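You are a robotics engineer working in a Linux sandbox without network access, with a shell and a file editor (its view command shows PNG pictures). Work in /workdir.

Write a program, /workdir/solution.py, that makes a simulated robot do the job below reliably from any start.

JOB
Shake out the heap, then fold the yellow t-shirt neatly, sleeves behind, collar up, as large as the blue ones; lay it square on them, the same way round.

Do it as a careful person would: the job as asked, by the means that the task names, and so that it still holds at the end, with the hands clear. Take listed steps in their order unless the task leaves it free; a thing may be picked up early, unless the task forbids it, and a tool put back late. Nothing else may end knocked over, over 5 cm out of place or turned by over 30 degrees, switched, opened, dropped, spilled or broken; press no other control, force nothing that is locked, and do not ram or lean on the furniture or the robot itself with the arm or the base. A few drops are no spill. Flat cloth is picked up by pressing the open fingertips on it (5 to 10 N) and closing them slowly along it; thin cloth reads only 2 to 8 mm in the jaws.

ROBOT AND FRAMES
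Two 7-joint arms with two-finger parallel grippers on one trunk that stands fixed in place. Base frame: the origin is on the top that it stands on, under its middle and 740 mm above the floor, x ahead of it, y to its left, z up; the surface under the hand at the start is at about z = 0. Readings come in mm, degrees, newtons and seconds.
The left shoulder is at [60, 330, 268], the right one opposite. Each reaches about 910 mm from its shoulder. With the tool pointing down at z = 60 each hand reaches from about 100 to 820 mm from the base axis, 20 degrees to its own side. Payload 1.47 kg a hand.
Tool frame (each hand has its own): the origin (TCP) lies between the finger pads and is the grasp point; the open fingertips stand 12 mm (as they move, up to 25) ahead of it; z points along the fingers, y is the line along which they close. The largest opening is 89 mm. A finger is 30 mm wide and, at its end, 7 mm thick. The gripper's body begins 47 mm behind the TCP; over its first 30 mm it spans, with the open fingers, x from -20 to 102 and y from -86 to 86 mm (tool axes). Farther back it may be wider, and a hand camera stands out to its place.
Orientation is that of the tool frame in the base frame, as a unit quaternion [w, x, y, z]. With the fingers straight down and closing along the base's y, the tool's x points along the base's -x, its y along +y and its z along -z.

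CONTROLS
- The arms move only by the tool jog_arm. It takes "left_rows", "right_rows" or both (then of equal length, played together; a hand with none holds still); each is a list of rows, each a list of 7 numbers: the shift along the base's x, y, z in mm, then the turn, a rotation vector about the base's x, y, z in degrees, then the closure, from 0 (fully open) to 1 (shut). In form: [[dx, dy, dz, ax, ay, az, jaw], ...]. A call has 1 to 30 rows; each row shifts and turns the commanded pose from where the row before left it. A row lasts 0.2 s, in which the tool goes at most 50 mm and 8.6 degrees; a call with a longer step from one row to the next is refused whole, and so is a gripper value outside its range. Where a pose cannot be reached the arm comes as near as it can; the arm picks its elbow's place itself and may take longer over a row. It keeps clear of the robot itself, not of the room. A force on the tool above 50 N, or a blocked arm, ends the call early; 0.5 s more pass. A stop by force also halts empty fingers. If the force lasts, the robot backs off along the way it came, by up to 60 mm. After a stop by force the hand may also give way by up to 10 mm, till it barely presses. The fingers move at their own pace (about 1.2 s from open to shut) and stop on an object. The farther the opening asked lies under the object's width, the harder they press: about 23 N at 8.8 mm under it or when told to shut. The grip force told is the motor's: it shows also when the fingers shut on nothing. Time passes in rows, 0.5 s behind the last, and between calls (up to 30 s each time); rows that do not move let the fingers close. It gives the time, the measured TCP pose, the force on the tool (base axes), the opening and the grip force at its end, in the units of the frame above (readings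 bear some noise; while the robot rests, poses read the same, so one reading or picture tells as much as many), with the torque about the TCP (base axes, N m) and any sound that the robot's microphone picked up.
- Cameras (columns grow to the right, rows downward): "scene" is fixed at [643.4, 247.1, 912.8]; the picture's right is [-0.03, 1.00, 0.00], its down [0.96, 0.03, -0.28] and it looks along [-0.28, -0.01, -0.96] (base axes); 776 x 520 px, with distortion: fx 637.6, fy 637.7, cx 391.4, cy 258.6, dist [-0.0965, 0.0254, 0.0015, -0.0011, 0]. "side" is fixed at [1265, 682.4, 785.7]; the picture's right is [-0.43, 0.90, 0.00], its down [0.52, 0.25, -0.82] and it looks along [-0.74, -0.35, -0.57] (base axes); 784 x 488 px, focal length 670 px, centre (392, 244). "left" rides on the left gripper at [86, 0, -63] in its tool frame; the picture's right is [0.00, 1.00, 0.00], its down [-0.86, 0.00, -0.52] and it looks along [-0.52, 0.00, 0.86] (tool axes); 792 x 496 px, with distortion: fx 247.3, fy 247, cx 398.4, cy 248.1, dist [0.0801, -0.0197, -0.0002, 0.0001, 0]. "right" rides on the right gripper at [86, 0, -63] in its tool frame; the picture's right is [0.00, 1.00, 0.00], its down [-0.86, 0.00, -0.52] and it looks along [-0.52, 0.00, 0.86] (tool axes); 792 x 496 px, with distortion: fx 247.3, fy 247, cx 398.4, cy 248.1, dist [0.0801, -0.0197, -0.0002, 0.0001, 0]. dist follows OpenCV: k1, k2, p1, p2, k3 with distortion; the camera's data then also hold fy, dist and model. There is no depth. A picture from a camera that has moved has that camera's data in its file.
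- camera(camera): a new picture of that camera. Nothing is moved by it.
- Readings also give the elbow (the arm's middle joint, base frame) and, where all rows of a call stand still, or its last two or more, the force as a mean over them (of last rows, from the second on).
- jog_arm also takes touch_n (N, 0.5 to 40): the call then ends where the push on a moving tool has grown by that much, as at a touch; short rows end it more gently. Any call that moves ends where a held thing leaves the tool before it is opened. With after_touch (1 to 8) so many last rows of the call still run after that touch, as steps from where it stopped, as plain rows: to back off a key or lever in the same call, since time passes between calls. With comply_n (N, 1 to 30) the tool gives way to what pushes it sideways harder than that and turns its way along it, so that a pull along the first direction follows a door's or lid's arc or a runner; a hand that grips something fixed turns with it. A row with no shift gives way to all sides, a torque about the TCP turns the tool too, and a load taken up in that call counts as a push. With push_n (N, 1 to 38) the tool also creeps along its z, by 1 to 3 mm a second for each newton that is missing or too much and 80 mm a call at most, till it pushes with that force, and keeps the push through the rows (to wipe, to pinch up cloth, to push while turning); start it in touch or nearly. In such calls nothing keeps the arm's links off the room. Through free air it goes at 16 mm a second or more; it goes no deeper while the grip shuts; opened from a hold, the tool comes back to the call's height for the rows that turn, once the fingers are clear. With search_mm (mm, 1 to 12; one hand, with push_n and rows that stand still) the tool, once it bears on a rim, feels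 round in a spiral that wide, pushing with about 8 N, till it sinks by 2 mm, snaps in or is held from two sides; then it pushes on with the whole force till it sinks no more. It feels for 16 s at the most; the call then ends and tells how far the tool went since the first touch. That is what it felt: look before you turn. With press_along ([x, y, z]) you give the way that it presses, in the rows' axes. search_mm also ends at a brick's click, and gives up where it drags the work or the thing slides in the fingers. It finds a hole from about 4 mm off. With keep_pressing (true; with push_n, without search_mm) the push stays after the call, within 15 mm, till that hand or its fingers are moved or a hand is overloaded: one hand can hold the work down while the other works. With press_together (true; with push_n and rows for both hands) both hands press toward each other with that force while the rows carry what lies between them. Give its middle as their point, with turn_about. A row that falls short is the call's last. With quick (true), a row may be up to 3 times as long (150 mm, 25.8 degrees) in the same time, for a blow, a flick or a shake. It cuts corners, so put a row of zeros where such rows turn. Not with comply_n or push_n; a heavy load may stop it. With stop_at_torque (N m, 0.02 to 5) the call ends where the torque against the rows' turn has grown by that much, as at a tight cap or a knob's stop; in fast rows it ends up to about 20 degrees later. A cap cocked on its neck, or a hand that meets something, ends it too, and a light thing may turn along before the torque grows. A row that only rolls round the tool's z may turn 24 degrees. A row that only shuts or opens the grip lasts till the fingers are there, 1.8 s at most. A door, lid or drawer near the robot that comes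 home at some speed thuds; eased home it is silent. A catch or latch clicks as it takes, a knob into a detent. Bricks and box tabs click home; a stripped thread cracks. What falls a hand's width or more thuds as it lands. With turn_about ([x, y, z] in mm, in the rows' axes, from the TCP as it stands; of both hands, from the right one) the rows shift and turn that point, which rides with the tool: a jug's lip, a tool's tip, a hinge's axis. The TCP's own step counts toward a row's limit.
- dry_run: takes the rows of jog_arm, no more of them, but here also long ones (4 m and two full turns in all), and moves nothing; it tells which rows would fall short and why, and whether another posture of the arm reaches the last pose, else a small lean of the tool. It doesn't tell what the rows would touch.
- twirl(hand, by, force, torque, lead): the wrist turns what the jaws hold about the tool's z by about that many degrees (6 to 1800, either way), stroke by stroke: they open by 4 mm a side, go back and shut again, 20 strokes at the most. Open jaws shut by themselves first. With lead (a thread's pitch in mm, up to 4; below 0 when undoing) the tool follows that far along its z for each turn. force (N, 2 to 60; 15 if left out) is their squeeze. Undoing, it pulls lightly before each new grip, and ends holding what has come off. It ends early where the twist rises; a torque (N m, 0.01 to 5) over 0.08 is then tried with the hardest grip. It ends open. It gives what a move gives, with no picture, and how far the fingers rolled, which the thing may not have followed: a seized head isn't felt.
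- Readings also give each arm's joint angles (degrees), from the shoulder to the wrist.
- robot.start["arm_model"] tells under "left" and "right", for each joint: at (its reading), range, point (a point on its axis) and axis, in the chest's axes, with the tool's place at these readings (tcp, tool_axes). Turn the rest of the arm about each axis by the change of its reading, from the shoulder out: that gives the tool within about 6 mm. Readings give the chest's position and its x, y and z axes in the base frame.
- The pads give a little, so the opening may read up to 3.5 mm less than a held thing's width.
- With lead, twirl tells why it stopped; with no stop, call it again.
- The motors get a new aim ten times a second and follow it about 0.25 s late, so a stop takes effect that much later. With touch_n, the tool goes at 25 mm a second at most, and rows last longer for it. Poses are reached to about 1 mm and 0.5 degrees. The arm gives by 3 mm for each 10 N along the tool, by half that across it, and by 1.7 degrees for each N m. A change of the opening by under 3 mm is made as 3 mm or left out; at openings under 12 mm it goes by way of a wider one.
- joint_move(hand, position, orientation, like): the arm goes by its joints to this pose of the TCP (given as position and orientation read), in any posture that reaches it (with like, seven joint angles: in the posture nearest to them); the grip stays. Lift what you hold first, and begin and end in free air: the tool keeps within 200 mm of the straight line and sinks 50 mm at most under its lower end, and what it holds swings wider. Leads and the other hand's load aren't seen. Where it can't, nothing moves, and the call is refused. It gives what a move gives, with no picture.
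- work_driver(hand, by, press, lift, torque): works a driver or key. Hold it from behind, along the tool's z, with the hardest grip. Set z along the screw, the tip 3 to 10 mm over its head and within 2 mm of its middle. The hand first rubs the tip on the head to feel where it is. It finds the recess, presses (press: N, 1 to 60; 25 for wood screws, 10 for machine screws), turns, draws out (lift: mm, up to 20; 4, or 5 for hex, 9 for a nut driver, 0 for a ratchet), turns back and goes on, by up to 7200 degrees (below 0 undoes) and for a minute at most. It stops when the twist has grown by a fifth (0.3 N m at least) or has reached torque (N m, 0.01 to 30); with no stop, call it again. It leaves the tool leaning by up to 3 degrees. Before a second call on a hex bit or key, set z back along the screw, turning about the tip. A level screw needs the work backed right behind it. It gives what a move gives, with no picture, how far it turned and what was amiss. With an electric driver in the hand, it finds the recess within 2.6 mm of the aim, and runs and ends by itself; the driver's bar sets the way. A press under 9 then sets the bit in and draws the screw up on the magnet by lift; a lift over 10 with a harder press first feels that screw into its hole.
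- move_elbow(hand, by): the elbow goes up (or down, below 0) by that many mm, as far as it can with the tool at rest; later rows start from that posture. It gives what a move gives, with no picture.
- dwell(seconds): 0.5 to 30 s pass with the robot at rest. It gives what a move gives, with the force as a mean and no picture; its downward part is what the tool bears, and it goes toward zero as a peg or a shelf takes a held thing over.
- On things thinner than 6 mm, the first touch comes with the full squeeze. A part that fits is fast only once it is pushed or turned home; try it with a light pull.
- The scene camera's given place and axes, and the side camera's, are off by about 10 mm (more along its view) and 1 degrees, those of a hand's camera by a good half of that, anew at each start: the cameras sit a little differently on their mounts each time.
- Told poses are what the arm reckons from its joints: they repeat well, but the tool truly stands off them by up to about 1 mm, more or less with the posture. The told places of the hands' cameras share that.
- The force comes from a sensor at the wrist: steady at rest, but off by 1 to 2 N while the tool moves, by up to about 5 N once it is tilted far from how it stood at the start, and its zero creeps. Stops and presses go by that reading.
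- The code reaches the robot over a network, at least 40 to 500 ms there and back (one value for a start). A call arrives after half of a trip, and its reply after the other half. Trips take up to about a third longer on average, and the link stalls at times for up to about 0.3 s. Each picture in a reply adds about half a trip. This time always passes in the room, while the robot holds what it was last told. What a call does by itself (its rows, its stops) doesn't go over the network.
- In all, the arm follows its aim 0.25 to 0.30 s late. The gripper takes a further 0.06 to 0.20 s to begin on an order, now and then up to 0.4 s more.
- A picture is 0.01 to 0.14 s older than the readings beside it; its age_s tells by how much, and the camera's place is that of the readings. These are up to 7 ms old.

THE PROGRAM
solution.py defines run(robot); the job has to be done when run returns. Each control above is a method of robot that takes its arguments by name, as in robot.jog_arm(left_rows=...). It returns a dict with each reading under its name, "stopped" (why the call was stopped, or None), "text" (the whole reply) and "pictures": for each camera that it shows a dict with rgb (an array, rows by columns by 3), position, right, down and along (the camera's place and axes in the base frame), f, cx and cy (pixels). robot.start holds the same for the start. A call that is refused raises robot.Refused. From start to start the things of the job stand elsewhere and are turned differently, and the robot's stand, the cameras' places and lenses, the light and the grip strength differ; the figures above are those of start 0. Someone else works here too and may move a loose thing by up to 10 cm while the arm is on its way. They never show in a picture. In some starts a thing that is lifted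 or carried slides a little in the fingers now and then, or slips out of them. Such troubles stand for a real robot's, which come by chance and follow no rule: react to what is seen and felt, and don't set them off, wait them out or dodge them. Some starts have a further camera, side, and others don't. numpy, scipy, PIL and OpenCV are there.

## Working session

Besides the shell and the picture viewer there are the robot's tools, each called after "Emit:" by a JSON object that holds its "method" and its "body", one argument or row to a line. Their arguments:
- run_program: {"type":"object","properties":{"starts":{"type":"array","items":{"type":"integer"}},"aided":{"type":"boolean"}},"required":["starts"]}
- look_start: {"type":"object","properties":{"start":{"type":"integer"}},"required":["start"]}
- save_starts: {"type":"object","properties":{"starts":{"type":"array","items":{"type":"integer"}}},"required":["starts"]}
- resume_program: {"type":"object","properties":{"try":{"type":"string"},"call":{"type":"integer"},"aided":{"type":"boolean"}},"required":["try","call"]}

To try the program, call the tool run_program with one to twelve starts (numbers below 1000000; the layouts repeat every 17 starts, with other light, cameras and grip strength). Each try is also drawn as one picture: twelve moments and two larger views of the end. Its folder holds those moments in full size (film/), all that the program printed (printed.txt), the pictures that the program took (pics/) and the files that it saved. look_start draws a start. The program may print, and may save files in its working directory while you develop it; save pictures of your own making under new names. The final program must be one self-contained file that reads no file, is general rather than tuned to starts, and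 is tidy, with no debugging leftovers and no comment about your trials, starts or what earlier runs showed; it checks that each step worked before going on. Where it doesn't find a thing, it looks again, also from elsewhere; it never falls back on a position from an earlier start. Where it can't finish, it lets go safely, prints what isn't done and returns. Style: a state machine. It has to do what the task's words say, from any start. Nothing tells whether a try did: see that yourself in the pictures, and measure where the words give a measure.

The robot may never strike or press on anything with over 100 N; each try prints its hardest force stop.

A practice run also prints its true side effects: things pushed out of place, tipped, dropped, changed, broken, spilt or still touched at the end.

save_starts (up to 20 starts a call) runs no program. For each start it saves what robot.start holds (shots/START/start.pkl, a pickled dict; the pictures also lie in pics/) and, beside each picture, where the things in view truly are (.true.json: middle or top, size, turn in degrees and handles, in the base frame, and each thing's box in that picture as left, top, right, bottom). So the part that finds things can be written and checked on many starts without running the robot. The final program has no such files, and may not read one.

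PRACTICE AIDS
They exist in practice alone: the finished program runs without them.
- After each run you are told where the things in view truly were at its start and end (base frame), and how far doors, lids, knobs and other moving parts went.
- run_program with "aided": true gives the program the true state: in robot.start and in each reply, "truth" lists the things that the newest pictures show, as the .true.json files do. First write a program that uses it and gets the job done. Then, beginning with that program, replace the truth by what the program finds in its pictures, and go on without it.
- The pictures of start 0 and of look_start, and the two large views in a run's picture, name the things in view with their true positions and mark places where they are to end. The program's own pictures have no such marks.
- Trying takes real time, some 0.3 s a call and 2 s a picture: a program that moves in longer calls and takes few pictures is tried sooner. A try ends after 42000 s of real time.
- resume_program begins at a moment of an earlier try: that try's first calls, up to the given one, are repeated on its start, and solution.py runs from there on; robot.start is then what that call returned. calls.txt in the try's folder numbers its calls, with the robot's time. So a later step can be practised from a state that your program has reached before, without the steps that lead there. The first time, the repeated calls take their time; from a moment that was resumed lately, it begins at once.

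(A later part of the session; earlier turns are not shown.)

```bash
cd /workdir; cat src/f_plans.py
```

```text
# ---------------------------------------------------------------- planning the folds

FOLD_OPENING, FOLD_MARGIN = 32.0, 6.0   # the jaws' opening at an edge, and how far inside it the outer finger is set
INSET = FOLD_OPENING + FOLD_MARGIN
FLAP_ROLL = 4.0       # a fold comes out this much short of the line that the cloth is mirrored about
STROKE = 45.0         # how far the fingers stroke on after letting go
HEM_GRIP, SLEEVE_GRIP = 32.0, 333.0     # how far up from the hem a side is taken
SHOULDER_GRIP = 76.0  # how far from the middle the shoulders are taken for the last fold
FOLD_LEANS = (0, 0, 6, 14, 22, 26, 26, 10)


def fold_keys(grip, target, yaw, base):
    """Pinch, carry over to the target with the fingers leaning back toward the fold, stroke on and leave.
    The arc is as low as lets the cloth peel off the table without dragging."""
    way = target - grip.held
    ahead, radius = unit(way * [1, 1, 0]), max(norm(way[:2]) / 2, 28)
    arc = [grip.held + share * way + height * radius * UP
           for share, height in ((0.12, 0.35), (0.3, 0.68), (0.5, 0.8), (0.7, 0.68), (0.88, 0.35), (1, 0))]
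    beyond = target + STROKE * ahead
    keys = grip.keys(yaw, base)
    for place, lean in zip(arc + [beyond + 3 * UP, beyond + HOVER * UP], FOLD_LEANS):
        forced = easy_lean(place - base)
        keys.append(Key(place, yaw, 6 + lean + forced + 0.15 * place[2], 28 + forced, 15, -lean * max(1 - forced / 25, 0) * ahead))
    return keys


def side_fold(frame, side, line, edges=((HEM[0], HEM_GRIP), (SLEEVE_TIP[0] - 14, SLEEVE_GRIP))):
    """Held points and targets for folding a side in along a line, taking it at these points of its edge."""
    held = np.array(edges, float)
    held[:, 0] -= np.clip(held[:, 0] - line - 2, 24, INSET)
    targets = np.c_[np.minimum(2 * (line + FLAP_ROLL) - held[:, 0], line - 22), held[:, 1]]
    return frame.at(held * [side, 1]) + 7 * UP, frame.at(targets * [side, 1]) + 17 * UP


def half_fold(frame, length, shoulders=(462, 462)):
    """Held points and targets for bringing the shoulders over onto the hem, or beyond it to get this length."""
    held = np.c_[[SHOULDER_GRIP, -SHOULDER_GRIP], np.subtract(shoulders, INSET)]
    top = np.mean(shoulders) + 11
    targets = np.c_[held[:, 0], top - held[:, 1] - max(2 * length - top, 0)]
    return frame.at(held) + 11 * UP, frame.at(targets) + 27 * UP


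def fold_cost(handler, held, targets):
    """How hard a two-handed move is: with the left hand at the first point, and with it at the second."""
    a, b = (np.stack([held[..., k, :], (held + targets)[..., k, :] / 2, targets[..., k, :]], -2) for k in (0, 1))
    return np.array([handler.pair_cost(a, b), handler.pair_cost(b, a)])


# ---------------------------------------------------------------- planning the way of the folded shirt to the pile

DRAW_OPENING = 42.0
DRAW_INSET, CORNER_INSET = DRAW_OPENING + 7, DRAW_OPENING + 25
PACKET_HEIGHT = 16.0
TRAIL = 185.0         # a folded shirt drawn by a corner follows like a trailer of this length
STAGE_COST = 8.0


def draw_keys(room, grip, track, yaw, base):
    """Pinch, draw the cloth along a track of places and headings, low but clear of the pile, and set it down."""
    places, angles = track
    turned = yaw + angles - angles[0]
    ahead = np.minimum(room.pile.outside(places), room.pile.outside(places + 50 * heading(angles)))
    heights = np.interp(ahead, [25, 110], [room.pile.height, 0]) + PACKET_HEIGHT + 14
    end = at_height(places[-1], room.ground(places[-1]) + PACKET_HEIGHT + 5)
    beyond = end + 0.6 * STROKE * heading(angles[-1])
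    path = [*np.c_[places[:, :2], heights], end, beyond + 12 * UP, beyond + HOVER * UP]
    return grip.keys(yaw, base) + [Key(place, turn, 18 + easy_lean(place - base), 30 + easy_lean(place - base), 18)
                                   for place, turn in zip(path, np.r_[turned, [turned[-1]] * 3])]


class Carrier:
    """Two hands on one edge drag the folded shirt exactly. Where they cannot, one hand tows it by a corner first."""

    def __init__(self, handler, size):
        self.handler, self.room, self.size = handler, handler.room, size
        pile = self.room.pile
        line = np.arange(-260, 261, 20.0)
        side, up, turn = (part.ravel() for part in np.meshgrid(line, line, np.arange(-56, 57, 8.0)))
        near = Box(pile.at(np.c_[side, up]), pile.angle + turn, size)
        costs = np.minimum(self.drag_costs(near, pile, 30).min(0) + self.hardship(near), 18 + (self.misfit(near) / 4) ** 2)
        self.tows = [Tow(self, hand, corner, near[costs < 25], costs[costs < 25]) for hand in HANDS for corner in CORNERS]

    def hardship(self, shirts):
        """Corners may brush the robot's feet, but the shirt must stay on the table."""
        brush = sum((np.maximum(radius + 10 - shirts.outside(post), 0) / 48) ** 4 for post, radius in self.handler.posts)
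        return brush + (np.maximum(-self.room.on_table(shirts.corners()), 0).max(-1) / 30) ** 2

    @staticmethod
    def edge_grips(size, edge):
        """The two held points on an edge, which lies so many degrees round from the collar."""
        out, along = heading(edge + 90)[:2], heading(edge)[:2]
        return out * (np.abs(out) @ size / 2 - DRAW_INSET) + np.outer([1, -1], along) * (np.abs(along) @ size / 2 - 28)

    def drag_costs(self, shirts, goals, doubt=0.0):
        """How hard it is to drag shirts to goals by each edge. Cloth can only be pulled: both hands must go ahead,
        even if the shirt lies off by the doubt."""
        turn, chord = wrap(goals.angle - shirts.angle), goals.origin - shirts.origin
        stages = [shirts.toward(goals, share) for share in (0, 0.33, 0.67, 1)]
        costs = np.full((4, len(turn)), 60.0)
        for cost, edge in zip(costs, (0, 90, 180, 270)):
            held = self.edge_grips(shirts.size, edge)
            aside, ahead = Frame(0 * UP, shirts.angle + turn / 2 + edge).local(chord).T
            pushed = (np.maximum(np.abs(aside) + 0.6 * doubt - 0.75 * ahead, 0)
                      + np.maximum(np.radians(np.abs(turn)) * norm(held[0] - held[1]) / 2 + doubt - ahead, 0))
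            rough = (pushed / 6) ** 2 + 4 * (aside / np.maximum(ahead, 30)) ** 2 + (turn / 45) ** 2 + norm(chord) / 200
            near = rough < 40
            places = np.stack([stage[near].at(held) for stage in stages], 1)
            step = self.room.pile.outside(places[:, 0] + DRAW_OPENING / 2 * heading(stages[0].angle[near] + edge)[:, None])
            uneven = (np.maximum(np.minimum(step + 24 + doubt / 3, 48 + doubt / 3 - step), 0) / 9) ** 2
            a, b = np.moveaxis(places + (self.room.ground(places)[..., None] + PACKET_HEIGHT) * UP, 2, 0)
            reach = np.minimum(self.handler.pair_cost(a, b), self.handler.pair_cost(b, a))
            cost[near] = (rough[near] + np.minimum(uneven, 14).max(1) + reach + 1.5 * (edge != 180)
                          + sum(self.hardship(stage[near]) for stage in stages[1:]))
        return costs

    def cost(self, shirts):
        """How hard it is to bring shirts that lie about so onto the pile."""
        tows = np.min([tow.cost(shirts) for tow in self.tows], 0)
        return np.minimum(self.drag_costs(shirts, self.room.pile, 20).min(0), tows + STAGE_COST)

    def misfit(self, shirts):
        """How far the worst edge of each shirt lies from the pile's."""
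        corners = self.room.pile.local(shirts.corners())
        return np.maximum(np.abs(corners.max(-2) - self.size / 2), np.abs(corners.min(-2) + self.size / 2)).max(-1)

    def moves(self, shirt):
        """Moves toward the pile, the best first: the cost of all that remains, where the shirt ends, the hands' jobs."""
        rng, pile, count = self.handler.rng, self.room.pile, 3000
        spread = rng.uniform(0, 1, (count, 1)) ** 2 * rng.normal(size=(count, 3))
        goals = Box(np.r_[pile.origin + 16 * spread, shirt.origin + rng.normal(size=(count, 3)) * 130],
                    np.r_[pile.angle + 4 * spread[:, 2], shirt.angle + rng.normal(size=count) * 35], shirt.size)
        later = np.minimum((self.misfit(goals) / 4) ** 2, STAGE_COST + self.cost(goals) + self.hardship(goals))
        moves = []
        for edge, costs in zip((0, 90, 180, 270), self.drag_costs(shirt, goals) + later):
            for index in np.argsort(costs)[[0, 6]]:
                stages = shirt.toward(goals[index], np.linspace(0, 1, 3 + int(norm(goals.origin[index] - shirt.origin) / 90)))
                tracks = np.moveaxis(stages.at(self.edge_grips(shirt.size, edge)), 1, 0)
                jobs = [self.job(places, stages.angle + edge) for places in tracks]
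                moves.append((costs[index], goals[index], [option for _, option in self.handler.hands_for(jobs)]))
        for tow in self.tows:
            cost, goal, places, angles = tow.way(shirt)
            if len(places) > 1:
                moves.append((cost + STAGE_COST, goal, [{tow.hand: self.job(places, angles)}]))
        return sorted(moves, key=lambda move: move[0])

    def job(self, places, angles):
        held = at_height(places[0], self.room.ground(places[0]) + PACKET_HEIGHT)
        return Grip(held, heading(angles[0]), DRAW_OPENING), (places, angles)


class Tow:
    """The ways in which one hand can draw the folded shirt by one corner, grown backward from where it may end."""
    STEP, CELL, SECTOR = 35.0, 28.0, 8.0
    BENDS = np.array([0, 1 / 600, -1 / 600, 1 / 300, -1 / 300, 1 / 190, -1 / 190])

    def __init__(self, carrier, hand, corner, ends, end_costs):
        self.hand, self.corner, self.size = hand, corner, carrier.size
        self.behind = TRAIL + CORNER_INSET - norm(self.size / 2)   # from the shirt's middle back to the trailer's tail
        self.skew = bearing(corner * self.size) - 90
        self.costs = np.full((80, 80, int(360 / self.SECTOR)), 50.0)
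        reach = carrier.handler.reach[hand]
        (tail, angle), cost, parent = self.tail(ends), end_costs + 3.0 * (corner[1] > 0), np.full(len(end_costs), -1)
        layers, first = [], 0
        while True:
            cost = cost + (reach.cost(tail + TRAIL * heading(angle) + 50 * UP) / 9) ** 2
            cells = np.ravel_multi_index(self.cells(tail, angle), self.costs.shape)
            order = np.argsort(cost)
            keep = order[np.unique(cells[order], return_index=True)[1]]
            keep = keep[cost[keep] < self.costs.flat[cells[keep]] - 0.3]
            self.costs.flat[cells[keep]] = cost[keep]
            layers.append((tail[keep], angle[keep], cost[keep], parent[keep]))
            if not len(keep):
                break
            bend, grown = np.tile(self.BENDS, len(keep)), np.repeat(keep, len(self.BENDS))
            turn = np.degrees(bend * self.STEP)
            tail, angle = tail[grown] - self.STEP * heading(angle[grown] - turn / 2), angle[grown] - turn
            cost = cost[grown] + 0.08 + 0.6 * (200 * bend) ** 2 + carrier.hardship(self.shirt(tail, angle))
            parent, first = first + np.repeat(np.arange(len(keep)), len(self.BENDS)), first + len(keep)
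        self.tails, self.angles, self.totals, self.parents = (np.concatenate(part) for part in zip(*layers))
        self.costs = ndi.minimum_filter(self.costs, 2, mode="wrap")

    def cells(self, tails, angles):
        x, y = np.clip(tails[:, :2] / self.CELL + 40, 0, 79).astype(int).T
        return x, y, (angles // self.SECTOR).astype(int) % self.costs.shape[2]

    def tail(self, shirts):
        angle = shirts.angle + self.skew
        return shirts.origin - self.behind * heading(angle), angle

    def shirt(self, tails, angles):
        return Box(tails + self.behind * heading(angles), angles - self.skew, self.size)

    def cost(self, shirts):
        return self.costs[self.cells(*self.tail(shirts))]

    def way(self, shirt):
        """The best way from where the shirt lies: its cost, where the shirt ends, the hand's places and headings."""
        if not len(self.totals):
            return np.inf, shirt, [], []
        tail, angle = self.tail(shirt)
        misses = norm(self.tails - tail) ** 2 + norm(self.tails - tail + TRAIL * (heading(self.angles) - heading(angle))) ** 2
        totals = self.totals + misses / 400
        chain = [totals.argmin()]
        while self.parents[chain[-1]] >= 0:
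            chain.append(self.parents[chain[-1]])
        angles = np.degrees(np.unwrap(np.radians(np.r_[angle, self.angles[chain[1:]]])))
        places = self.tails[chain] + TRAIL * heading(angles)
        places[0] = shirt.at(self.corner * shirt.size / 2) - CORNER_INSET * heading(angle)
        for _ in range(2):
            places[1:-1] = (places[:-2] + 2 * places[1:-1] + places[2:]) / 4
        chosen = np.unique(np.r_[0, np.arange(len(chain) - 1, 0, -2)])
        return totals.min(), self.shirt(self.tails[chain[-1]], angles[-1]), places[chosen], angles[chosen]


# ---------------------------------------------------------------- planning where and how the shirt is laid out

class Hold:
    """A way to hold the shirt up: how near it brings it to lying flat, how far apart the hands get at most,
    how far and how wide the cloth hangs, and where on the laid cloth it is likely to be taken next."""

    def __init__(self, worth, span, hang, width, next_grips):
        self.worth, self.span, self.hang, self.width, self.next_grips = worth, span, hang, width, next_grips


# By the parts in the hands: hem corners (H), sleeve tips (S), shoulders (A).
HOLDS = {"HH": Hold(1.0, 322, 450, 340, [(150, 40), (-150, 40)]),
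         "AA": Hold(0.62, 320, 410, 400, [(150, 400), (-150, 400)]),
         "SS": Hold(0.55, 480, 380, 400, [(120, 370), (-120, 370)]),
         "AS": Hold(0.55, 400, 400, 400, [(140, 390), (-140, 390)]),
         "HS": Hold(0.5, 480, 380, 440, [(170, 60), (100, 340)]),
         "AH": Hold(0.42, 470, 380, 440, [(170, 60), (100, 340)])}
ONE_HAND = Hold(0.25, 0, 530, 220, [(0, 40), (0, 480)])


class Spots:
    """Places all over the table for laying the shirt out. The grips end near a spot's origin, the cloth trails up."""

    def __init__(self, handler, carrier):
        self.handler, room, size = handler, handler.room, carrier.size
        u, v, angle = np.meshgrid(np.arange(room.end - TABLE_LENGTH, room.end, 30.0),
                                  np.arange(room.wall - TABLE_DEPTH, room.wall, 30.0), np.arange(0, 360, 12.0))
        frames = Frame(u.reshape(-1, 1) * room.axes[0] + v.reshape(-1, 1) * room.axes[1], angle.ravel())
        usable = handler.free(frames.at([(0, 20), (0, 150), (0, 300)])).min(1) > 30
        self.frames = frames = frames[usable]
        outline = pattern()[::3]
        gaps = handler.free(frames.at(outline), np.maximum(np.abs(outline[:, 0]) - 135, 0))
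        cramped = (np.maximum(25 - gaps, 0) / 14) ** 2 + (np.maximum(25 - handler.free(frames.at(outline)), 0) / 50) ** 2
        roomy = cramped.max(1) < 40
        frames = frames[roomy]
        folds = [side_fold(frames, side, size[0] / 2) for side in (1, -1)] + [half_fold(frames, size[1])]
        folded = Box(frames.at([0, size[1] / 2]), frames.angle + 180, size)
        costs = np.full(u.size, 80.0)
        costs[np.flatnonzero(usable)[roomy]] = np.minimum(
            cramped.max(1)[roomy] + sum(fold_cost(handler, *fold).min(0) for fold in folds) + 0.5 * carrier.cost(folded), 80)
        nearby = ndi.uniform_filter(costs.reshape(u.shape), 3, mode=["nearest", "nearest", "wrap"])
        self.folding = (0.6 * costs + 0.4 * nearby.ravel())[usable]   # how hard the rest of the job is from each spot
        self.folding -= self.folding.min()
        self.astray = norm(self.frames.at([0, 240]) - self.frames[self.folding.argmin()].at([0, 240]))
        self.last_lay = {end: self.layings(dict.fromkeys(HANDS), HOLDS["HH"], lambda side: self.folding + 100 * (side != end))[0][0]
                         for end in (1, -1)}

    def shun(self, frame, cost):
        """Count the spots round this one as harder from now on."""
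        apart = norm(self.frames.origin - frame.origin) ** 2 + (4 * wrap(self.frames.angle - frame.angle)) ** 2
        self.folding = self.folding + cost * np.exp(-apart / 60 ** 2)

    def holding(self, points):
        """How hard it is to take two points of the laid cloth: with the left hand at the first, and at the second."""
        places = self.frames.at(points) + 8 * UP
        return np.array([self.handler.pair_cost(places[:, [k]], places[:, [1 - k]]) for k in (0, 1)])

    def layings(self, grips, hold, liking):
        """Ways to lay out the hanging cloth by drawing it along, the best first: cost, spot and the hands' paths.
        Liking gives more cost for each spot, by the side (1, -1) of it at which the left hand ends."""
        handler, frames, hands = self.handler, self.frames, list(grips)
        length = hold.hang + 55
        footprint = np.stack(np.meshgrid(np.linspace(-0.5, 0.5, 4) * hold.width, np.linspace(0, length - 35, 5)), -1)
        cramped = (np.maximum(30 - handler.free(frames.at(footprint.reshape(-1, 2)), 25), 0) ** 2).mean(1) / 60
        starts = frames.at([(-hold.span / 2, length), (hold.span / 2, length)])
        cramped += (np.maximum(60 - handler.room.from_walls(starts), 0) ** 2).sum(1) / 300
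        shares, options = np.array([1, 0.7, 0.35, 0]), []
        for side in (1, -1)[:len(hands)]:
            base = cramped + liking(side)
            near = np.argsort(base)[:2500]
            spots = frames[near]
            for lift, low in ((0.92, 0), (0.8, 3.5), (0.68, 14)):
                paths, whole = {}, {}
                for hand in hands:
                    offset = side * hold.span / 2 * (1 if hand == "left" else -1)
                    places = spots.at(np.c_[offset + 0 * shares, 25 + shares * length])
                    paths[hand] = places + np.maximum(shares * lift * length, handler.room.ground(places))[..., None] * UP + 10 * UP
                    start = grips[hand].held if grips[hand] else paths[hand][:, -1:]
                    rise = start + np.array([[0.1, 0.1, 0.3], [0.55, 0.55, 0.8]]) * (paths[hand][:, :1] - start)
                    whole[hand] = np.concatenate([rise, paths[hand]], 1)
                if len(hands) == 2:
                    cost = handler.pair_cost(whole["left"], whole["right"])
                else:
                    cost = handler.reach[hands[0]].path_cost(whole[hands[0]])
                cost = cost + base[near] + low
                options += [(cost[i], spots[i], {hand: path[i] for hand, path in paths.items()}) for i in np.argsort(cost)[:80]]
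        chosen, tried = [], []
        for option in sorted(options, key=lambda option: option[0]):
            path = np.concatenate(list(option[2].values()))
            if len(chosen) < 5 and all(norm(path - earlier).max() > 70 for earlier in tried):
                tried.append(path)
                chosen.append(option)
        return chosen

    def lay_keys(self, grips, spot, paths):
        """Pinch, rise in three keys, move apart to the top of the path, come down it, stroke on and leave."""
        middle = np.mean([grip.held for grip in grips.values()], 0)
        top = np.mean([path[0] for path in paths.values()], 0)
        pair, ahead = len(grips) == 2, -spot.up
        turn = 0.0
        if pair:
            turn = (wrap(bearing(paths["left"][0] - paths["right"][0]) - 90)
                    - wrap(bearing(grips["left"].held - grips["right"].held) - 90))
        keys = {}
        for hand, grip in grips.items():
            base, path = self.handler.bases[hand], paths[hand]
            radial = bearing(grip.held - base)
            last_radial = radial + wrap(bearing(path[-1] - base) - radial)
            yaw = grip.yaws(base)[0]
            if pair:
                # The pinched edge, which lies across the jaws, is to end pointing ahead.
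                last_yaw = yaw + turn + wrap(bearing(ahead) - bearing(grip.outward) - turn).clip(-70, 70)
            else:
                last_yaw = last_radial + wrap(2 * (bearing(ahead) + 90 - last_radial)) / 2
            twist = (yaw - radial + last_yaw - last_radial) / 2
            if abs(twist) > 95:
                yaw, last_yaw = yaw - np.copysign(180, twist), last_yaw - np.copysign(180, twist)
            swing = 35 if pair else 70
            rise = []
            for share, height in ((0.1, 0.3), (0.55, 0.8), (1, 1)):
                out = spin(np.radians(share * turn) * UP) @ (grip.held - middle)
                out = unit(out) * max(min(0.94 * norm(out), norm(path[0] - top) - 8), 0)
                rise.append(Key(at_height(middle + share * (top - middle) + out, height * top[2]),
                                yaw + share * (last_yaw - yaw), 85 * height, 40 * height + 35, swing + 15 * (share < 1)))
            forced = easy_lean(path[-1] - base)
            down = [Key(place, last_yaw, roll, pitch, swing)
                    for place, roll, pitch in zip(path, (85, 75, 55, 28), (65, 60, 55, 30 + forced))]
            beyond = path[-1] + STROKE * ahead
            keys[hand] = grip.keys(yaw, base) + rise + down + [Key(beyond + 3 * UP, last_yaw, 28, 30 + forced, swing),
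                                                               Key(beyond + HOVER * UP, last_yaw, 40, 40 + forced, swing)]
        return keys
```

```bash
cd /workdir; cat src/g_eyes.py src/h_holds.py src/i_job.py
```

```text
# ---------------------------------------------------------------- finding the things

PILE_HEIGHT = 41.0
ROUNDING = np.array([5.0, 11.0])    # its rounded edges make the pile look so much smaller than it is
COLLAR_CONTRAST = 0.06


def ring(centre, radius):
    """Points on a disc."""
    return at_height(centre, 0) + heading(137.5 * np.arange(60)) * radius * np.sqrt(np.linspace(0, 1, 60))[:, None]


class Eyes:
    """Finds the shirt and the pile, and looks again from elsewhere where they do not show in full."""

    def __init__(self, handler):
        self.handler, self.room = handler, handler.room
        self.first_sight = None     # the pile and its outline as they were found, and the postures that they were seen from

    def search(self, colour, least, name):
        """Look over the table, part by part, till a patch of this colour shows. Gives points on it."""
        room = self.room
        middle = (room.end - TABLE_LENGTH / 2) * room.axes[0] + (room.wall - TABLE_DEPTH / 2) * room.axes[1]
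        views, looks = [self.handler.view(camera) for camera in ("scene", *HANDS)], 0
        for _ in range(10):
            chart = Chart(middle, 840, views, room, 20, step=4)
            outline = chart.outline(colour, least)
            if outline:
                return outline.points
            cells, unseen = chart.cells[::12, ::12], chart.source[::12, ::12] < 0
            on_table = room.on_table(cells) > 20
            near = norm(cells[on_table][:, None] - cells[on_table]) < 280
            part = near[(near @ ((unseen[on_table] + 0.1) * 0.1 ** looks)).argmax()]
            looks = looks + part
            views = self.handler.survey(cells[on_table][part])[:2] + views[:7]
        raise Unfinished(f"{name} cannot be found")

    def hidden_rim(self, chart, outline):
        beyond = outline.rim - 12 * outline.inward
        return beyond[chart.hidden(beyond) & (self.handler.free(beyond, 500) > 0)]

    def shirt(self, points, height, views=None):
        """The shirt's outline and the views that show it. It is looked for at the points first, or in these views."""
        earlier = []
        for attempt in range(5):
            views = views or self.handler.survey(points)
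            chart = Chart(points.mean(0), 540, views[:2] + earlier + views[2:], self.room, height)
            outline = chart.outline(yellowness, 6000)
            if outline is None:
                points, views = self.search(yellowness, 5000, "the yellow shirt"), None
                continue
            hidden, astray = self.hidden_rim(chart, outline), norm(outline.centre - at_height(points.mean(0), 0)) > 140
            if attempt >= 2 or not (astray or len(hidden) > 4):
                return outline, views[:2] + earlier
            points = np.r_[outline.points[::len(outline.points) // 60], hidden[::len(hidden) // 25 + 1]]
            earlier, views = views[:2] + earlier, None
        raise Trouble("the yellow shirt does not show from near")

    def pile_chart(self, views, centre):
        return Chart(centre, 330, views, self.room, PILE_HEIGHT - 4, draped=False)

    def find_pile(self):
        """Measure the pile. The dark band of its neckline tells which way round it lies."""
        centre, sights = self.search(blueness, 12000, "the pile of blue shirts").mean(0), []
        for _ in range(6):
            views = self.handler.survey(ring(centre, 190))
            chart = self.pile_chart(views, centre)
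            outline = chart.outline(blueness, 12000)
            if outline is None:
                centre = self.search(blueness, 12000, "the pile of blue shirts").mean(0)
                continue
            box = outline.box(views[0].position, PILE_HEIGHT)
            facings = [box.facing(box.angle + turn) for turn in (0, 90, 180, 270)]
            contrasts = np.array([find_collar(views, pile, (0, pile.size[1] / 2), PILE_HEIGHT)[0] for pile in facings])
            doubt = (max(0.04 - np.diff(np.sort(contrasts))[-1], 0) * 100
                     + (chart.at(chart.source, outline.rim - 12 * outline.inward) != 0).mean() * 10
                     + max(0.92 - outline.area / box.size.prod(), 0) * 20 + norm(outline.centre - centre) / 150)
            sights.append((doubt, facings[contrasts.argmax()], outline, self.handler.stance))
            centre = outline.centre
            if doubt < 0.2 + 0.3 * len(sights):
                break
        if not sights:
            raise Trouble("the pile does not show from near")
        self.first_sight = min(sights, key=lambda sight: sight[0])[1:]
        self.room.pile = self.first_sight[0]

    def follow_pile(self):
        """Look at the pile again from where it was first seen; it has moved as its bare edges have. Gives the views."""
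        (first, outline, stance), pile = self.first_sight, self.room.pile
        views = self.handler.views_from(stance)
        chart = self.pile_chart(views[:1], pile.origin)
        blue = ndi.binary_opening(chart.merged(blueness) > 0) & chart.near_table
        covered = (chart.merged(yellowness) > 0) | (chart.source < 0)
        both = ndi.binary_fill_holes(ndi.binary_closing(blue | covered, iterations=3))
        bare = chart.cells[blue & ~ndi.binary_erosion(both) & ~ndi.binary_dilation(covered, iterations=3)][::4]
        if len(bare) > 10:
            fit = fit_pattern(outline, pile.local(bare), [first])
            self.room.pile = Box(pile.at(fit.local(first.origin)), pile.angle + first.angle - fit.angle, pile.size, pile.height)
        return views

    def check_unmoved(self, hands, outline, height):
        """Make sure from above the grips that the cloth still lies as it was seen."""
        for hand in hands:
            chart = Chart(self.handler.body.pose(hand)[0], 130, [self.handler.view(hand)], self.room, height)
            depth = outline.inside(chart.cells)
            telling = (chart.source >= 0) & (np.abs(depth) > 20)
            if (telling & ((chart.merged(yellowness) > 0) != (depth > 0))).sum() * chart.step ** 2 > 1500:
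                raise Trouble("the shirt has been moved")


# ---------------------------------------------------------------- judging how the shirt lies

class Spread:
    """How well the shirt is spread out, by its outline. Its face is 1 with the back up, -1 with the front up
    and 0 where that cannot be told."""

    def __init__(self, outline, views, slack):
        self.frame, self.open, self.flat, self.face = None, False, False, 0
        if outline.area < 120000:
            return
        points = pattern()
        guesses = [Frame(outline.centre - 0.52 * LENGTH * heading(angle), angle) for angle in range(0, 360, 30)]
        self.frame = frame = fit_pattern(outline, points, guesses)
        depths, (out, up) = outline.inside(frame.at(points)), np.abs(points).T
        trunk = (out < 120) | ((up > 55) & (up < 245))
        self.open = np.percentile(np.abs(depths[trunk]), 85) < 25
        seen = frame.local(outline.rim)
        self.flaws = [np.abs(depths[trunk]).max() / 20,
                      max(-seen[:, 1].min(), seen[:, 1].max() - LENGTH) / 18,
                      (SLEEVE_TIP[0] - min(seen[:, 0].max(), -seen[:, 0].min())) / 55,
                      -depths[up < 60].min() / 45,
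                      (170000 - outline.area) / 18000]
        self.flat = max(self.flaws) < slack
        if self.open:
            self.contrast = find_collar(views, frame, (0, LENGTH), 5)[0]
            self.face = -1 if self.contrast > COLLAR_CONTRAST else 1


def side_profile(outline, frame, side):
    """Places up the shirt, and how far out its edge lies at each."""
    ups = np.arange(14, 432, 8.0)
    return ups, np.array([outline.extent(frame.at((0, up)), side * frame.side) for up in ups])


def packet_flaws(outline, views, packet, size, height):
    """What keeps the folded shirt from being neat; each is over 1 where it will not do."""
    contrast, shift = find_collar(views, packet, (0, packet.size[1] / 2), height, 30)
    return {"size": np.abs(packet.size - size).max() / 19,
            "sticking out": packet.outside(outline.rim).max() / 14,
            "corners": -outline.inside(packet.corners()).min() / 40,
            "collar": max(COLLAR_CONTRAST / 2 / max(contrast, 1e-3), abs(shift[0]) / 27)}


# ---------------------------------------------------------------- choosing where to take up the crumpled shirt

PICK_OPENING, PICK_INSET = 42.0, 24.0
ANOTHER_PICK = 12.0     # the cost of having to take the shirt up once more

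ANYWHERE = 0.1          # the worth of a hold at any part that is no corner


def landmarks(outline):
    """For each point of the rim, how likely a hem corner, a sleeve tip and a shoulder lies just inside it.
    A small network that was taught on simulated crumpled shirts passes what each point sees along the rim."""
    weights = iter(np.sinh(np.frombuffer(base64.b85decode("".join(WEIGHTS.split())), np.int8) / 24) / 20)

    def take(rows, columns=40):
        return np.fromiter(weights, float, rows * columns).reshape(rows, columns)

    def layer(values, columns=40):
        return values @ take(values.shape[1], columns) + take(1, columns)

    state = np.maximum(layer(outline.features()), 0)
    for stride in (1, 3, 9, 20, 2, 6):
        taps = [np.roll(state, -stride * step, 0) for step in range(-2, 3)] + [state.mean(0)]
        state = state + np.maximum(layer(sum(tap * gain for tap, gain in zip(taps, take(6)))), 0)
    return dict(zip("HSA", 1 / (1 + np.exp(-layer(state, 3).T))))


def choices(handler, outline, spread):
    """Holds that are worth trying, the most promising first: worth, hold and grips."""
    room, middles = handler.room, outline.rim + PICK_INSET * outline.inward
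    step = room.pile.outside(middles)
    usable = (handler.free(middles, 500) > 25) & ((step > 30) | (step < -25)) & (outline.inside(middles) > 8)
    usable &= np.minimum(*(handler.reach[hand].cost(middles) for hand in HANDS)) < 25

    def grip(held, outward):
        return Grip(at_height(held, room.ground(held) + 8), outward, PICK_OPENING, 30)

    peaks = []
    for part, chances in landmarks(outline).items():
        chances = (chances + norm(outline.rim - outline.centre) / 1e4) * usable * handler.rng.uniform(0.9, 1, len(chances))
        for _ in range(3):
            best = chances.argmax()
            if chances[best]:
                held = middles[best] + PICK_OPENING / 2 * outline.inward[best]
                peaks.append((part, min(chances[best], 1), grip(held, -outline.inward[best])))
            chances = chances * (norm(middles - middles[best]) > 70)
    found = [(ANYWHERE + (ONE_HAND.worth - ANYWHERE) * chance, ONE_HAND, [taken]) for _, chance, taken in peaks]
    for (part, a, first), (partner, b, second) in itertools.combinations(peaks, 2):
        hold = HOLDS["".join(sorted(part + partner))]
        if 170 < norm(first.middle - second.middle) < hold.span + 40:
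            found.append((hold.worth * a * b + 1.8 * ANYWHERE * (a + b - 2 * a * b), hold, [first, second]))
    if spread.open:
        corners = np.array([(HEM[0] - 20, PICK_OPENING + 4), (20 - HEM[0], PICK_OPENING + 4)])
        grips = [grip(held, -spread.frame.up) for held in spread.frame.at(corners)]
        if all(outline.inside(taken.middle) > 10 and handler.free(taken.middle) > 20 for taken in grips):
            found.append((1.05, HOLDS["HH"], grips))
    return sorted(found, key=lambda choice: -choice[0])


def liking(spots, spread, worth, hold, grips):
    """How good each spot is for laying the shirt out from this hold, by the side at which the left hand ends."""
    holding = np.minimum(spots.holding(hold.next_grips), 40)
    if hold is not HOLDS["HH"]:
        return lambda side: 0.7 * holding.min(0) + 0.1 * holding.max(0) + spots.astray / 50
    if not spread.face:
        sure = min(worth, 1)
        return lambda side: sure * spots.folding + (1 - sure) * holding.min(0)
    # The same face comes up again if the left hand ends on the side that it took.
    needed = spread.face * np.sign(spread.frame.local(grips["left"].held)[0] - spread.frame.local(grips["right"].held)[0])
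    # Where that side is hard, the shirt is first laid where the hands can swap corners.
    later = ANOTHER_PICK + spots.last_lay[-needed]
    return lambda side: np.minimum(spots.folding + 100 * (side != needed), later + holding[int(side > 0)])


# ---------------------------------------------------------------- the job

MOST_HANDLINGS, MOST_STEPS = 36, 130
ON_PILE = 14.0          # how far an edge of the folded shirt may end from the pile's


class State(Enum):
    FIND_PILE = "finding the pile of blue shirts"
    INSPECT = "seeing how the yellow shirt lies"
    SHAKE_OUT = "shaking the shirt out"
    FOLD_SIDE = "folding a side in"
    CHECK_SIDES = "checking the folded sides"
    FOLD_HALF = "folding the shirt in half"
    CHECK_PACKET = "checking the folded shirt"
    CARRY = "bringing the folded shirt onto the pile"
    DONE = "done"


# Where the job goes on after a trouble; a state that is not named here is tried again.
AFTER_TROUBLE = {State.SHAKE_OUT: State.INSPECT, State.FOLD_SIDE: State.CHECK_SIDES,
                 State.FOLD_HALF: State.CHECK_SIDES, State.CARRY: State.CHECK_PACKET}


class Job:
    """The state machine. Each state's method gives the next state; each handling is followed by a look."""

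    def __init__(self, robot):
        self.body = Body(robot)
        views = [View(picture) for camera, picture in robot.start["pictures"].items() if camera != "side"]
        self.room = find_room(views, [arm.base for arm in self.body.arms.values()])
        self.handler = Handler(self.body, self.room)
        self.eyes = Eyes(self.handler)
        self.handlings = 0
        self.size = self.planned_for = self.carrier = self.spots = None
        self.expected = self.outline = self.views = self.spread = None      # where the shirt should be; what was seen
        self.holds = []                                                     # the holds that it was shaken out by
        self.frame = self.folds = self.side = self.edges = self.refolds = None
        self.packet, self.drags = None, 0

    def run(self):
        state = State.FIND_PILE
        try:
            for _ in range(MOST_STEPS):
                print(state.value)
                if state is State.DONE:
                    return
                try:
                    state = getattr(self, state.name.lower())()
                except NoWay as trouble:
                    print(f"  {trouble}")
                    state = State.INSPECT if state is State.SHAKE_OUT else self.start_over()
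                except (Trouble, self.body.robot.Refused) as trouble:
                    print(f"  {trouble}")
                    self.handler.let_go_anywhere()
                    state = AFTER_TROUBLE.get(state, state)
            raise Unfinished("too many steps have failed")
        except Unfinished as reason:
            self.handler.let_go_anywhere()
            print(f"Not done: the yellow shirt does not lie folded on the pile. Stopped while {state.value}: {reason}.")

    # ---- what the states share

    def plan_ahead(self):
        """Work out the ways to the pile and the spots for folding, anew if the pile has moved."""
        if self.planned_for is None or norm(self.planned_for.corners() - self.room.pile.corners()).max() > 20:
            self.planned_for = self.room.pile
            self.carrier = Carrier(self.handler, self.size)
            self.spots = Spots(self.handler, self.carrier)

    def see(self, height, views=None):
        self.outline, self.views = self.eyes.shirt(self.expected, height, views)
        self.expected = self.outline.points

    def take(self, grips, courses, height=None):
        """Go to the grips and pinch them. With the height of the shirt, make sure first that it has not moved."""
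        if self.handlings >= MOST_HANDLINGS:
            raise Unfinished(f"the shirt has been handled {MOST_HANDLINGS} times")
        self.handler.approach(courses)
        if height:
            self.eyes.check_unmoved(courses, self.outline, height)
        self.handlings += 1
        self.handler.pinch(grips, courses)

    def move_cloth(self, grips, courses, height, speed):
        """Pinch, carry the cloth along the courses and let it go."""
        self.take(grips, courses, height)
        count = len(next(iter(courses.values())).positions)
        Rows(self.body, courses).along(courses, range(2, count - 2), speed).play()
        self.handler.check_hold(courses)
        self.handler.let_go(courses)

    def plan_fold(self, held, targets, outward, openings=FOLD_OPENING):
        lifts = [self.room.ground(points)[:, None] * UP for points in (held, targets)]
        jobs = [(Grip(point, outward, opening), target)
                for point, target, opening in zip(held + lifts[0], targets + lifts[1], np.broadcast_to(openings, len(held)))]
        plan = self.handler.plan_any([option for _, option in self.handler.hands_for(jobs)], fold_keys)
        if plan is None:
            raise NoWay("the arms cannot make the fold where the shirt lies")
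        return plan

    def plan_carry(self, packet):
        for cost, goal, options in self.carrier.moves(packet)[:6]:
            plan = cost < 55 and self.handler.plan_any(options, lambda *job: draw_keys(self.room, *job))
            if plan:
                return goal, plan
        raise NoWay("the arms cannot bring the folded shirt to the pile from there")

    def start_over(self):
        self.spread = Spread(self.outline, self.views, 0)
        return State.SHAKE_OUT

    # ---- the states

    def find_pile(self):
        self.expected = self.eyes.search(yellowness, 5000, "the yellow shirt")
        self.eyes.find_pile()
        self.size = self.room.pile.size + ROUNDING
        return State.INSPECT

    def inspect(self):
        self.see(4)
        if self.room.pile.outside(self.outline.rim).min() < 110 and self.holds:
            self.eyes.follow_pile()
        self.plan_ahead()
        self.spread = Spread(self.outline, self.views, 1 + 0.04 * len(self.holds))
        if not (self.holds and self.spread.flat and self.spread.face > 0):
            return State.SHAKE_OUT
        self.frame, self.folds, self.refolds, self.drags = self.spread.frame, {}, 0, 0
        self.eyes.follow_pile()
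        self.plan_ahead()
        try:
            self.rehearse()
        except NoWay:
            self.spots.shun(self.frame, 6)
            raise
        return self.next_fold()

    def rehearse(self):
        """Make sure that the rest of the job can be done where the flat shirt lies."""
        frame = self.frame
        if self.handler.free(frame.at(pattern({1: 125, -1: 125}))).min() < -5:
            raise NoWay("the shirt does not lie on the bare table")
        for side in (1, -1):
            self.plan_fold(*side_fold(frame, side, self.size[0] / 2), side * frame.side)
        self.plan_fold(*half_fold(frame, self.size[1]), frame.up)
        self.plan_carry(Box(frame.at([0, self.size[1] / 2]), frame.angle + 180, self.size))

    def shake_out(self):
        grips, hold, spot, courses = self.plan_shake()
        self.take(grips, courses)
        self.holds.append(hold)
        self.expected = spot.at(ring(0 * UP, 0.6)[:, :2] * (max(hold.width, 480 * (hold.span > 0)), hold.hang) + (0, hold.hang / 2))
        Rows(self.body, courses).by(25 * UP, 130).along(courses, [2], 300).along(courses, [3, 4], 420).play()
        self.handler.check_hold(courses)
        if len(courses) == 2:
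            self.handler.stretch(courses, 5)
        (Rows(self.body, courses).along(courses, [5], 240).along(courses, [5.45, 5, 5.45, 5], 600).rest(2)
         .along(courses, [6, 7], 350).along(courses, [8], 300).play())
        self.handler.let_go(courses)
        return State.INSPECT

    def plan_shake(self):
        """The grips, hold, spot and courses that promise to get the shirt flat soonest."""
        plans, found = [], []
        for worth, hold, grips in choices(self.handler, self.outline, self.spread):
            stale = 0 if self.spread.flat else sum(1 for _ in itertools.takewhile(lambda last: last is hold, self.holds[::-1]))
            for cost, jobs in self.handler.hands_for([(grip, None) for grip in grips]):
                found.append((0.4 * cost - 3 * ANOTHER_PICK * worth * 0.8 ** stale, worth, hold, jobs))
        found.sort(key=lambda way: way[0])
        for first in range(0, min(len(found), 24), 6):
            for cost, worth, hold, jobs in found[first:first + 6]:
                grips = {hand: grip for hand, (grip, _) in jobs.items()}
                layings = self.spots.layings(grips, hold, liking(self.spots, self.spread, worth, hold, grips))
                least = min(self.spots.last_lay.values()) * (hold is HOLDS["HH"])
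                plans += [(cost + 0.4 * (lay - least) + rank, grips, hold, spot, paths)
                          for rank, (lay, spot, paths) in enumerate(layings)]
            plans.sort(key=lambda plan: plan[0])
            for _, grips, hold, spot, paths in plans[:14]:
                courses = self.handler.plan(self.spots.lay_keys(grips, spot, paths))
                if courses:
                    return grips, hold, spot, courses
            del plans[:14]
        raise NoWay("the arms cannot take the shirt up")

    def next_fold(self):
        """Choose the next fold from the outline: a side that sticks out, else the one in half."""
        for side in [*self.folds, *(side for side in (1, -1) if side not in self.folds)]:
            ups, outs = side_profile(self.outline, self.frame, side)
            line = self.folds.get(side, self.size[0] - self.folds.get(-side, self.size[0] / 2))
            edge = np.minimum(np.percentile(outs, 45), line + 20)
            if side in self.folds and np.sort(outs[3:-3])[2] < line - 32:
                return self.start_over()
            if (outs < edge + 16).all():
                self.folds[side] = edge
                continue
            self.refolds += side in self.folds
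            if self.refolds > 3:
                return self.start_over()
            solid = ndi.minimum_filter1d(outs, 3)
            spots = [(solid - 0.5 * np.abs(ups - up) - 500 * (np.abs(ups - up) > 105)).argmax() for up in (HEM_GRIP, SLEEVE_GRIP)]
            spots = [spot for spot in spots if solid[spot] > edge + 14] or [outs.argmax()]
            self.side, self.edges, self.folds[side] = side, np.c_[solid[spots], ups[spots]], line
            return State.FOLD_SIDE
        right, left = self.folds[1], self.folds[-1]
        if abs(right + left - self.size[0]) > 21 or abs(right - left) > 46:
            return self.start_over()
        return State.FOLD_HALF

    def fold_side(self):
        held, targets = side_fold(self.frame, self.side, self.folds[self.side], self.edges)
        openings = self.edges[:, 0] - np.abs(self.frame.local(held)[:, 0]) - FOLD_MARGIN
        self.move_cloth(*self.plan_fold(held, targets, self.side * self.frame.side, openings), 5, 170)
        self.expected = self.frame.at(pattern(self.folds))
        return State.CHECK_SIDES

    def check_sides(self):
        self.see(6)
        moved = Frame(self.outline.centre - 0.52 * LENGTH * self.frame.up, self.frame.angle)
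        points = pattern(self.folds)
        self.frame = frame = fit_pattern(self.outline, points[points[:, 0] * self.side < 70], [self.frame, moved])
        ends = frame.at([(out, up) for out in (-54, 0, 54) for up in (0, NAPE[1] + abs(out) / 5)])
        if np.abs(self.outline.inside(ends)).max() > 30:
            return State.INSPECT
        return self.next_fold()

    def fold_half(self):
        frame = Frame(self.frame.at([(self.folds[1] - self.folds[-1]) / 2, 0]), self.frame.angle)
        hem = 200 - np.median([self.outline.extent(frame.at((out, 200)), -frame.up) for out in np.arange(-80, 81, 20)])
        frame = Frame(frame.at([0, hem]), frame.angle)
        shoulders = [200 + self.outline.extent(frame.at((out, 200)), frame.up) for out in (SHOULDER_GRIP, -SHOULDER_GRIP)]
        self.packet = Box(frame.at([0, self.size[1] / 2]), frame.angle + 180, self.size)
        self.move_cloth(*self.plan_fold(*half_fold(frame, self.size[1], shoulders), frame.up), 8, 200)
        self.expected = ring(self.packet.origin, 190)
        return State.CHECK_PACKET

    def check_packet(self):
        views = self.eyes.follow_pile()
        self.plan_ahead()
        self.see(10, views if norm(self.packet.origin - self.room.pile.origin) < 90 else None)
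        if self.outline.area > 1.45 * self.size.prod() and not self.drags:
            return State.CHECK_SIDES
        self.packet = self.outline.box().facing(self.packet.angle)
        height = self.room.ground(self.packet.origin) + PACKET_HEIGHT
        flaws = packet_flaws(self.outline, self.views, self.packet, self.size, height)
        if max(flaws.values()) > 1 + 0.01 * self.handlings or self.drags > 6:
            print(f"  the folded shirt is not neat: {max(flaws, key=flaws.get)}")
            return self.start_over()
        return State.DONE if self.carrier.misfit(self.packet) < ON_PILE + 1.5 * max(self.drags - 1, 0) else State.CARRY

    def carry(self):
        goal, plan = self.plan_carry(self.packet)
        self.drags += 1
        self.move_cloth(*plan, 10, 130)
        self.packet, self.expected = goal, ring(goal.origin, 190)
        return State.CHECK_PACKET


def run(robot):
    Job(robot).run()
```

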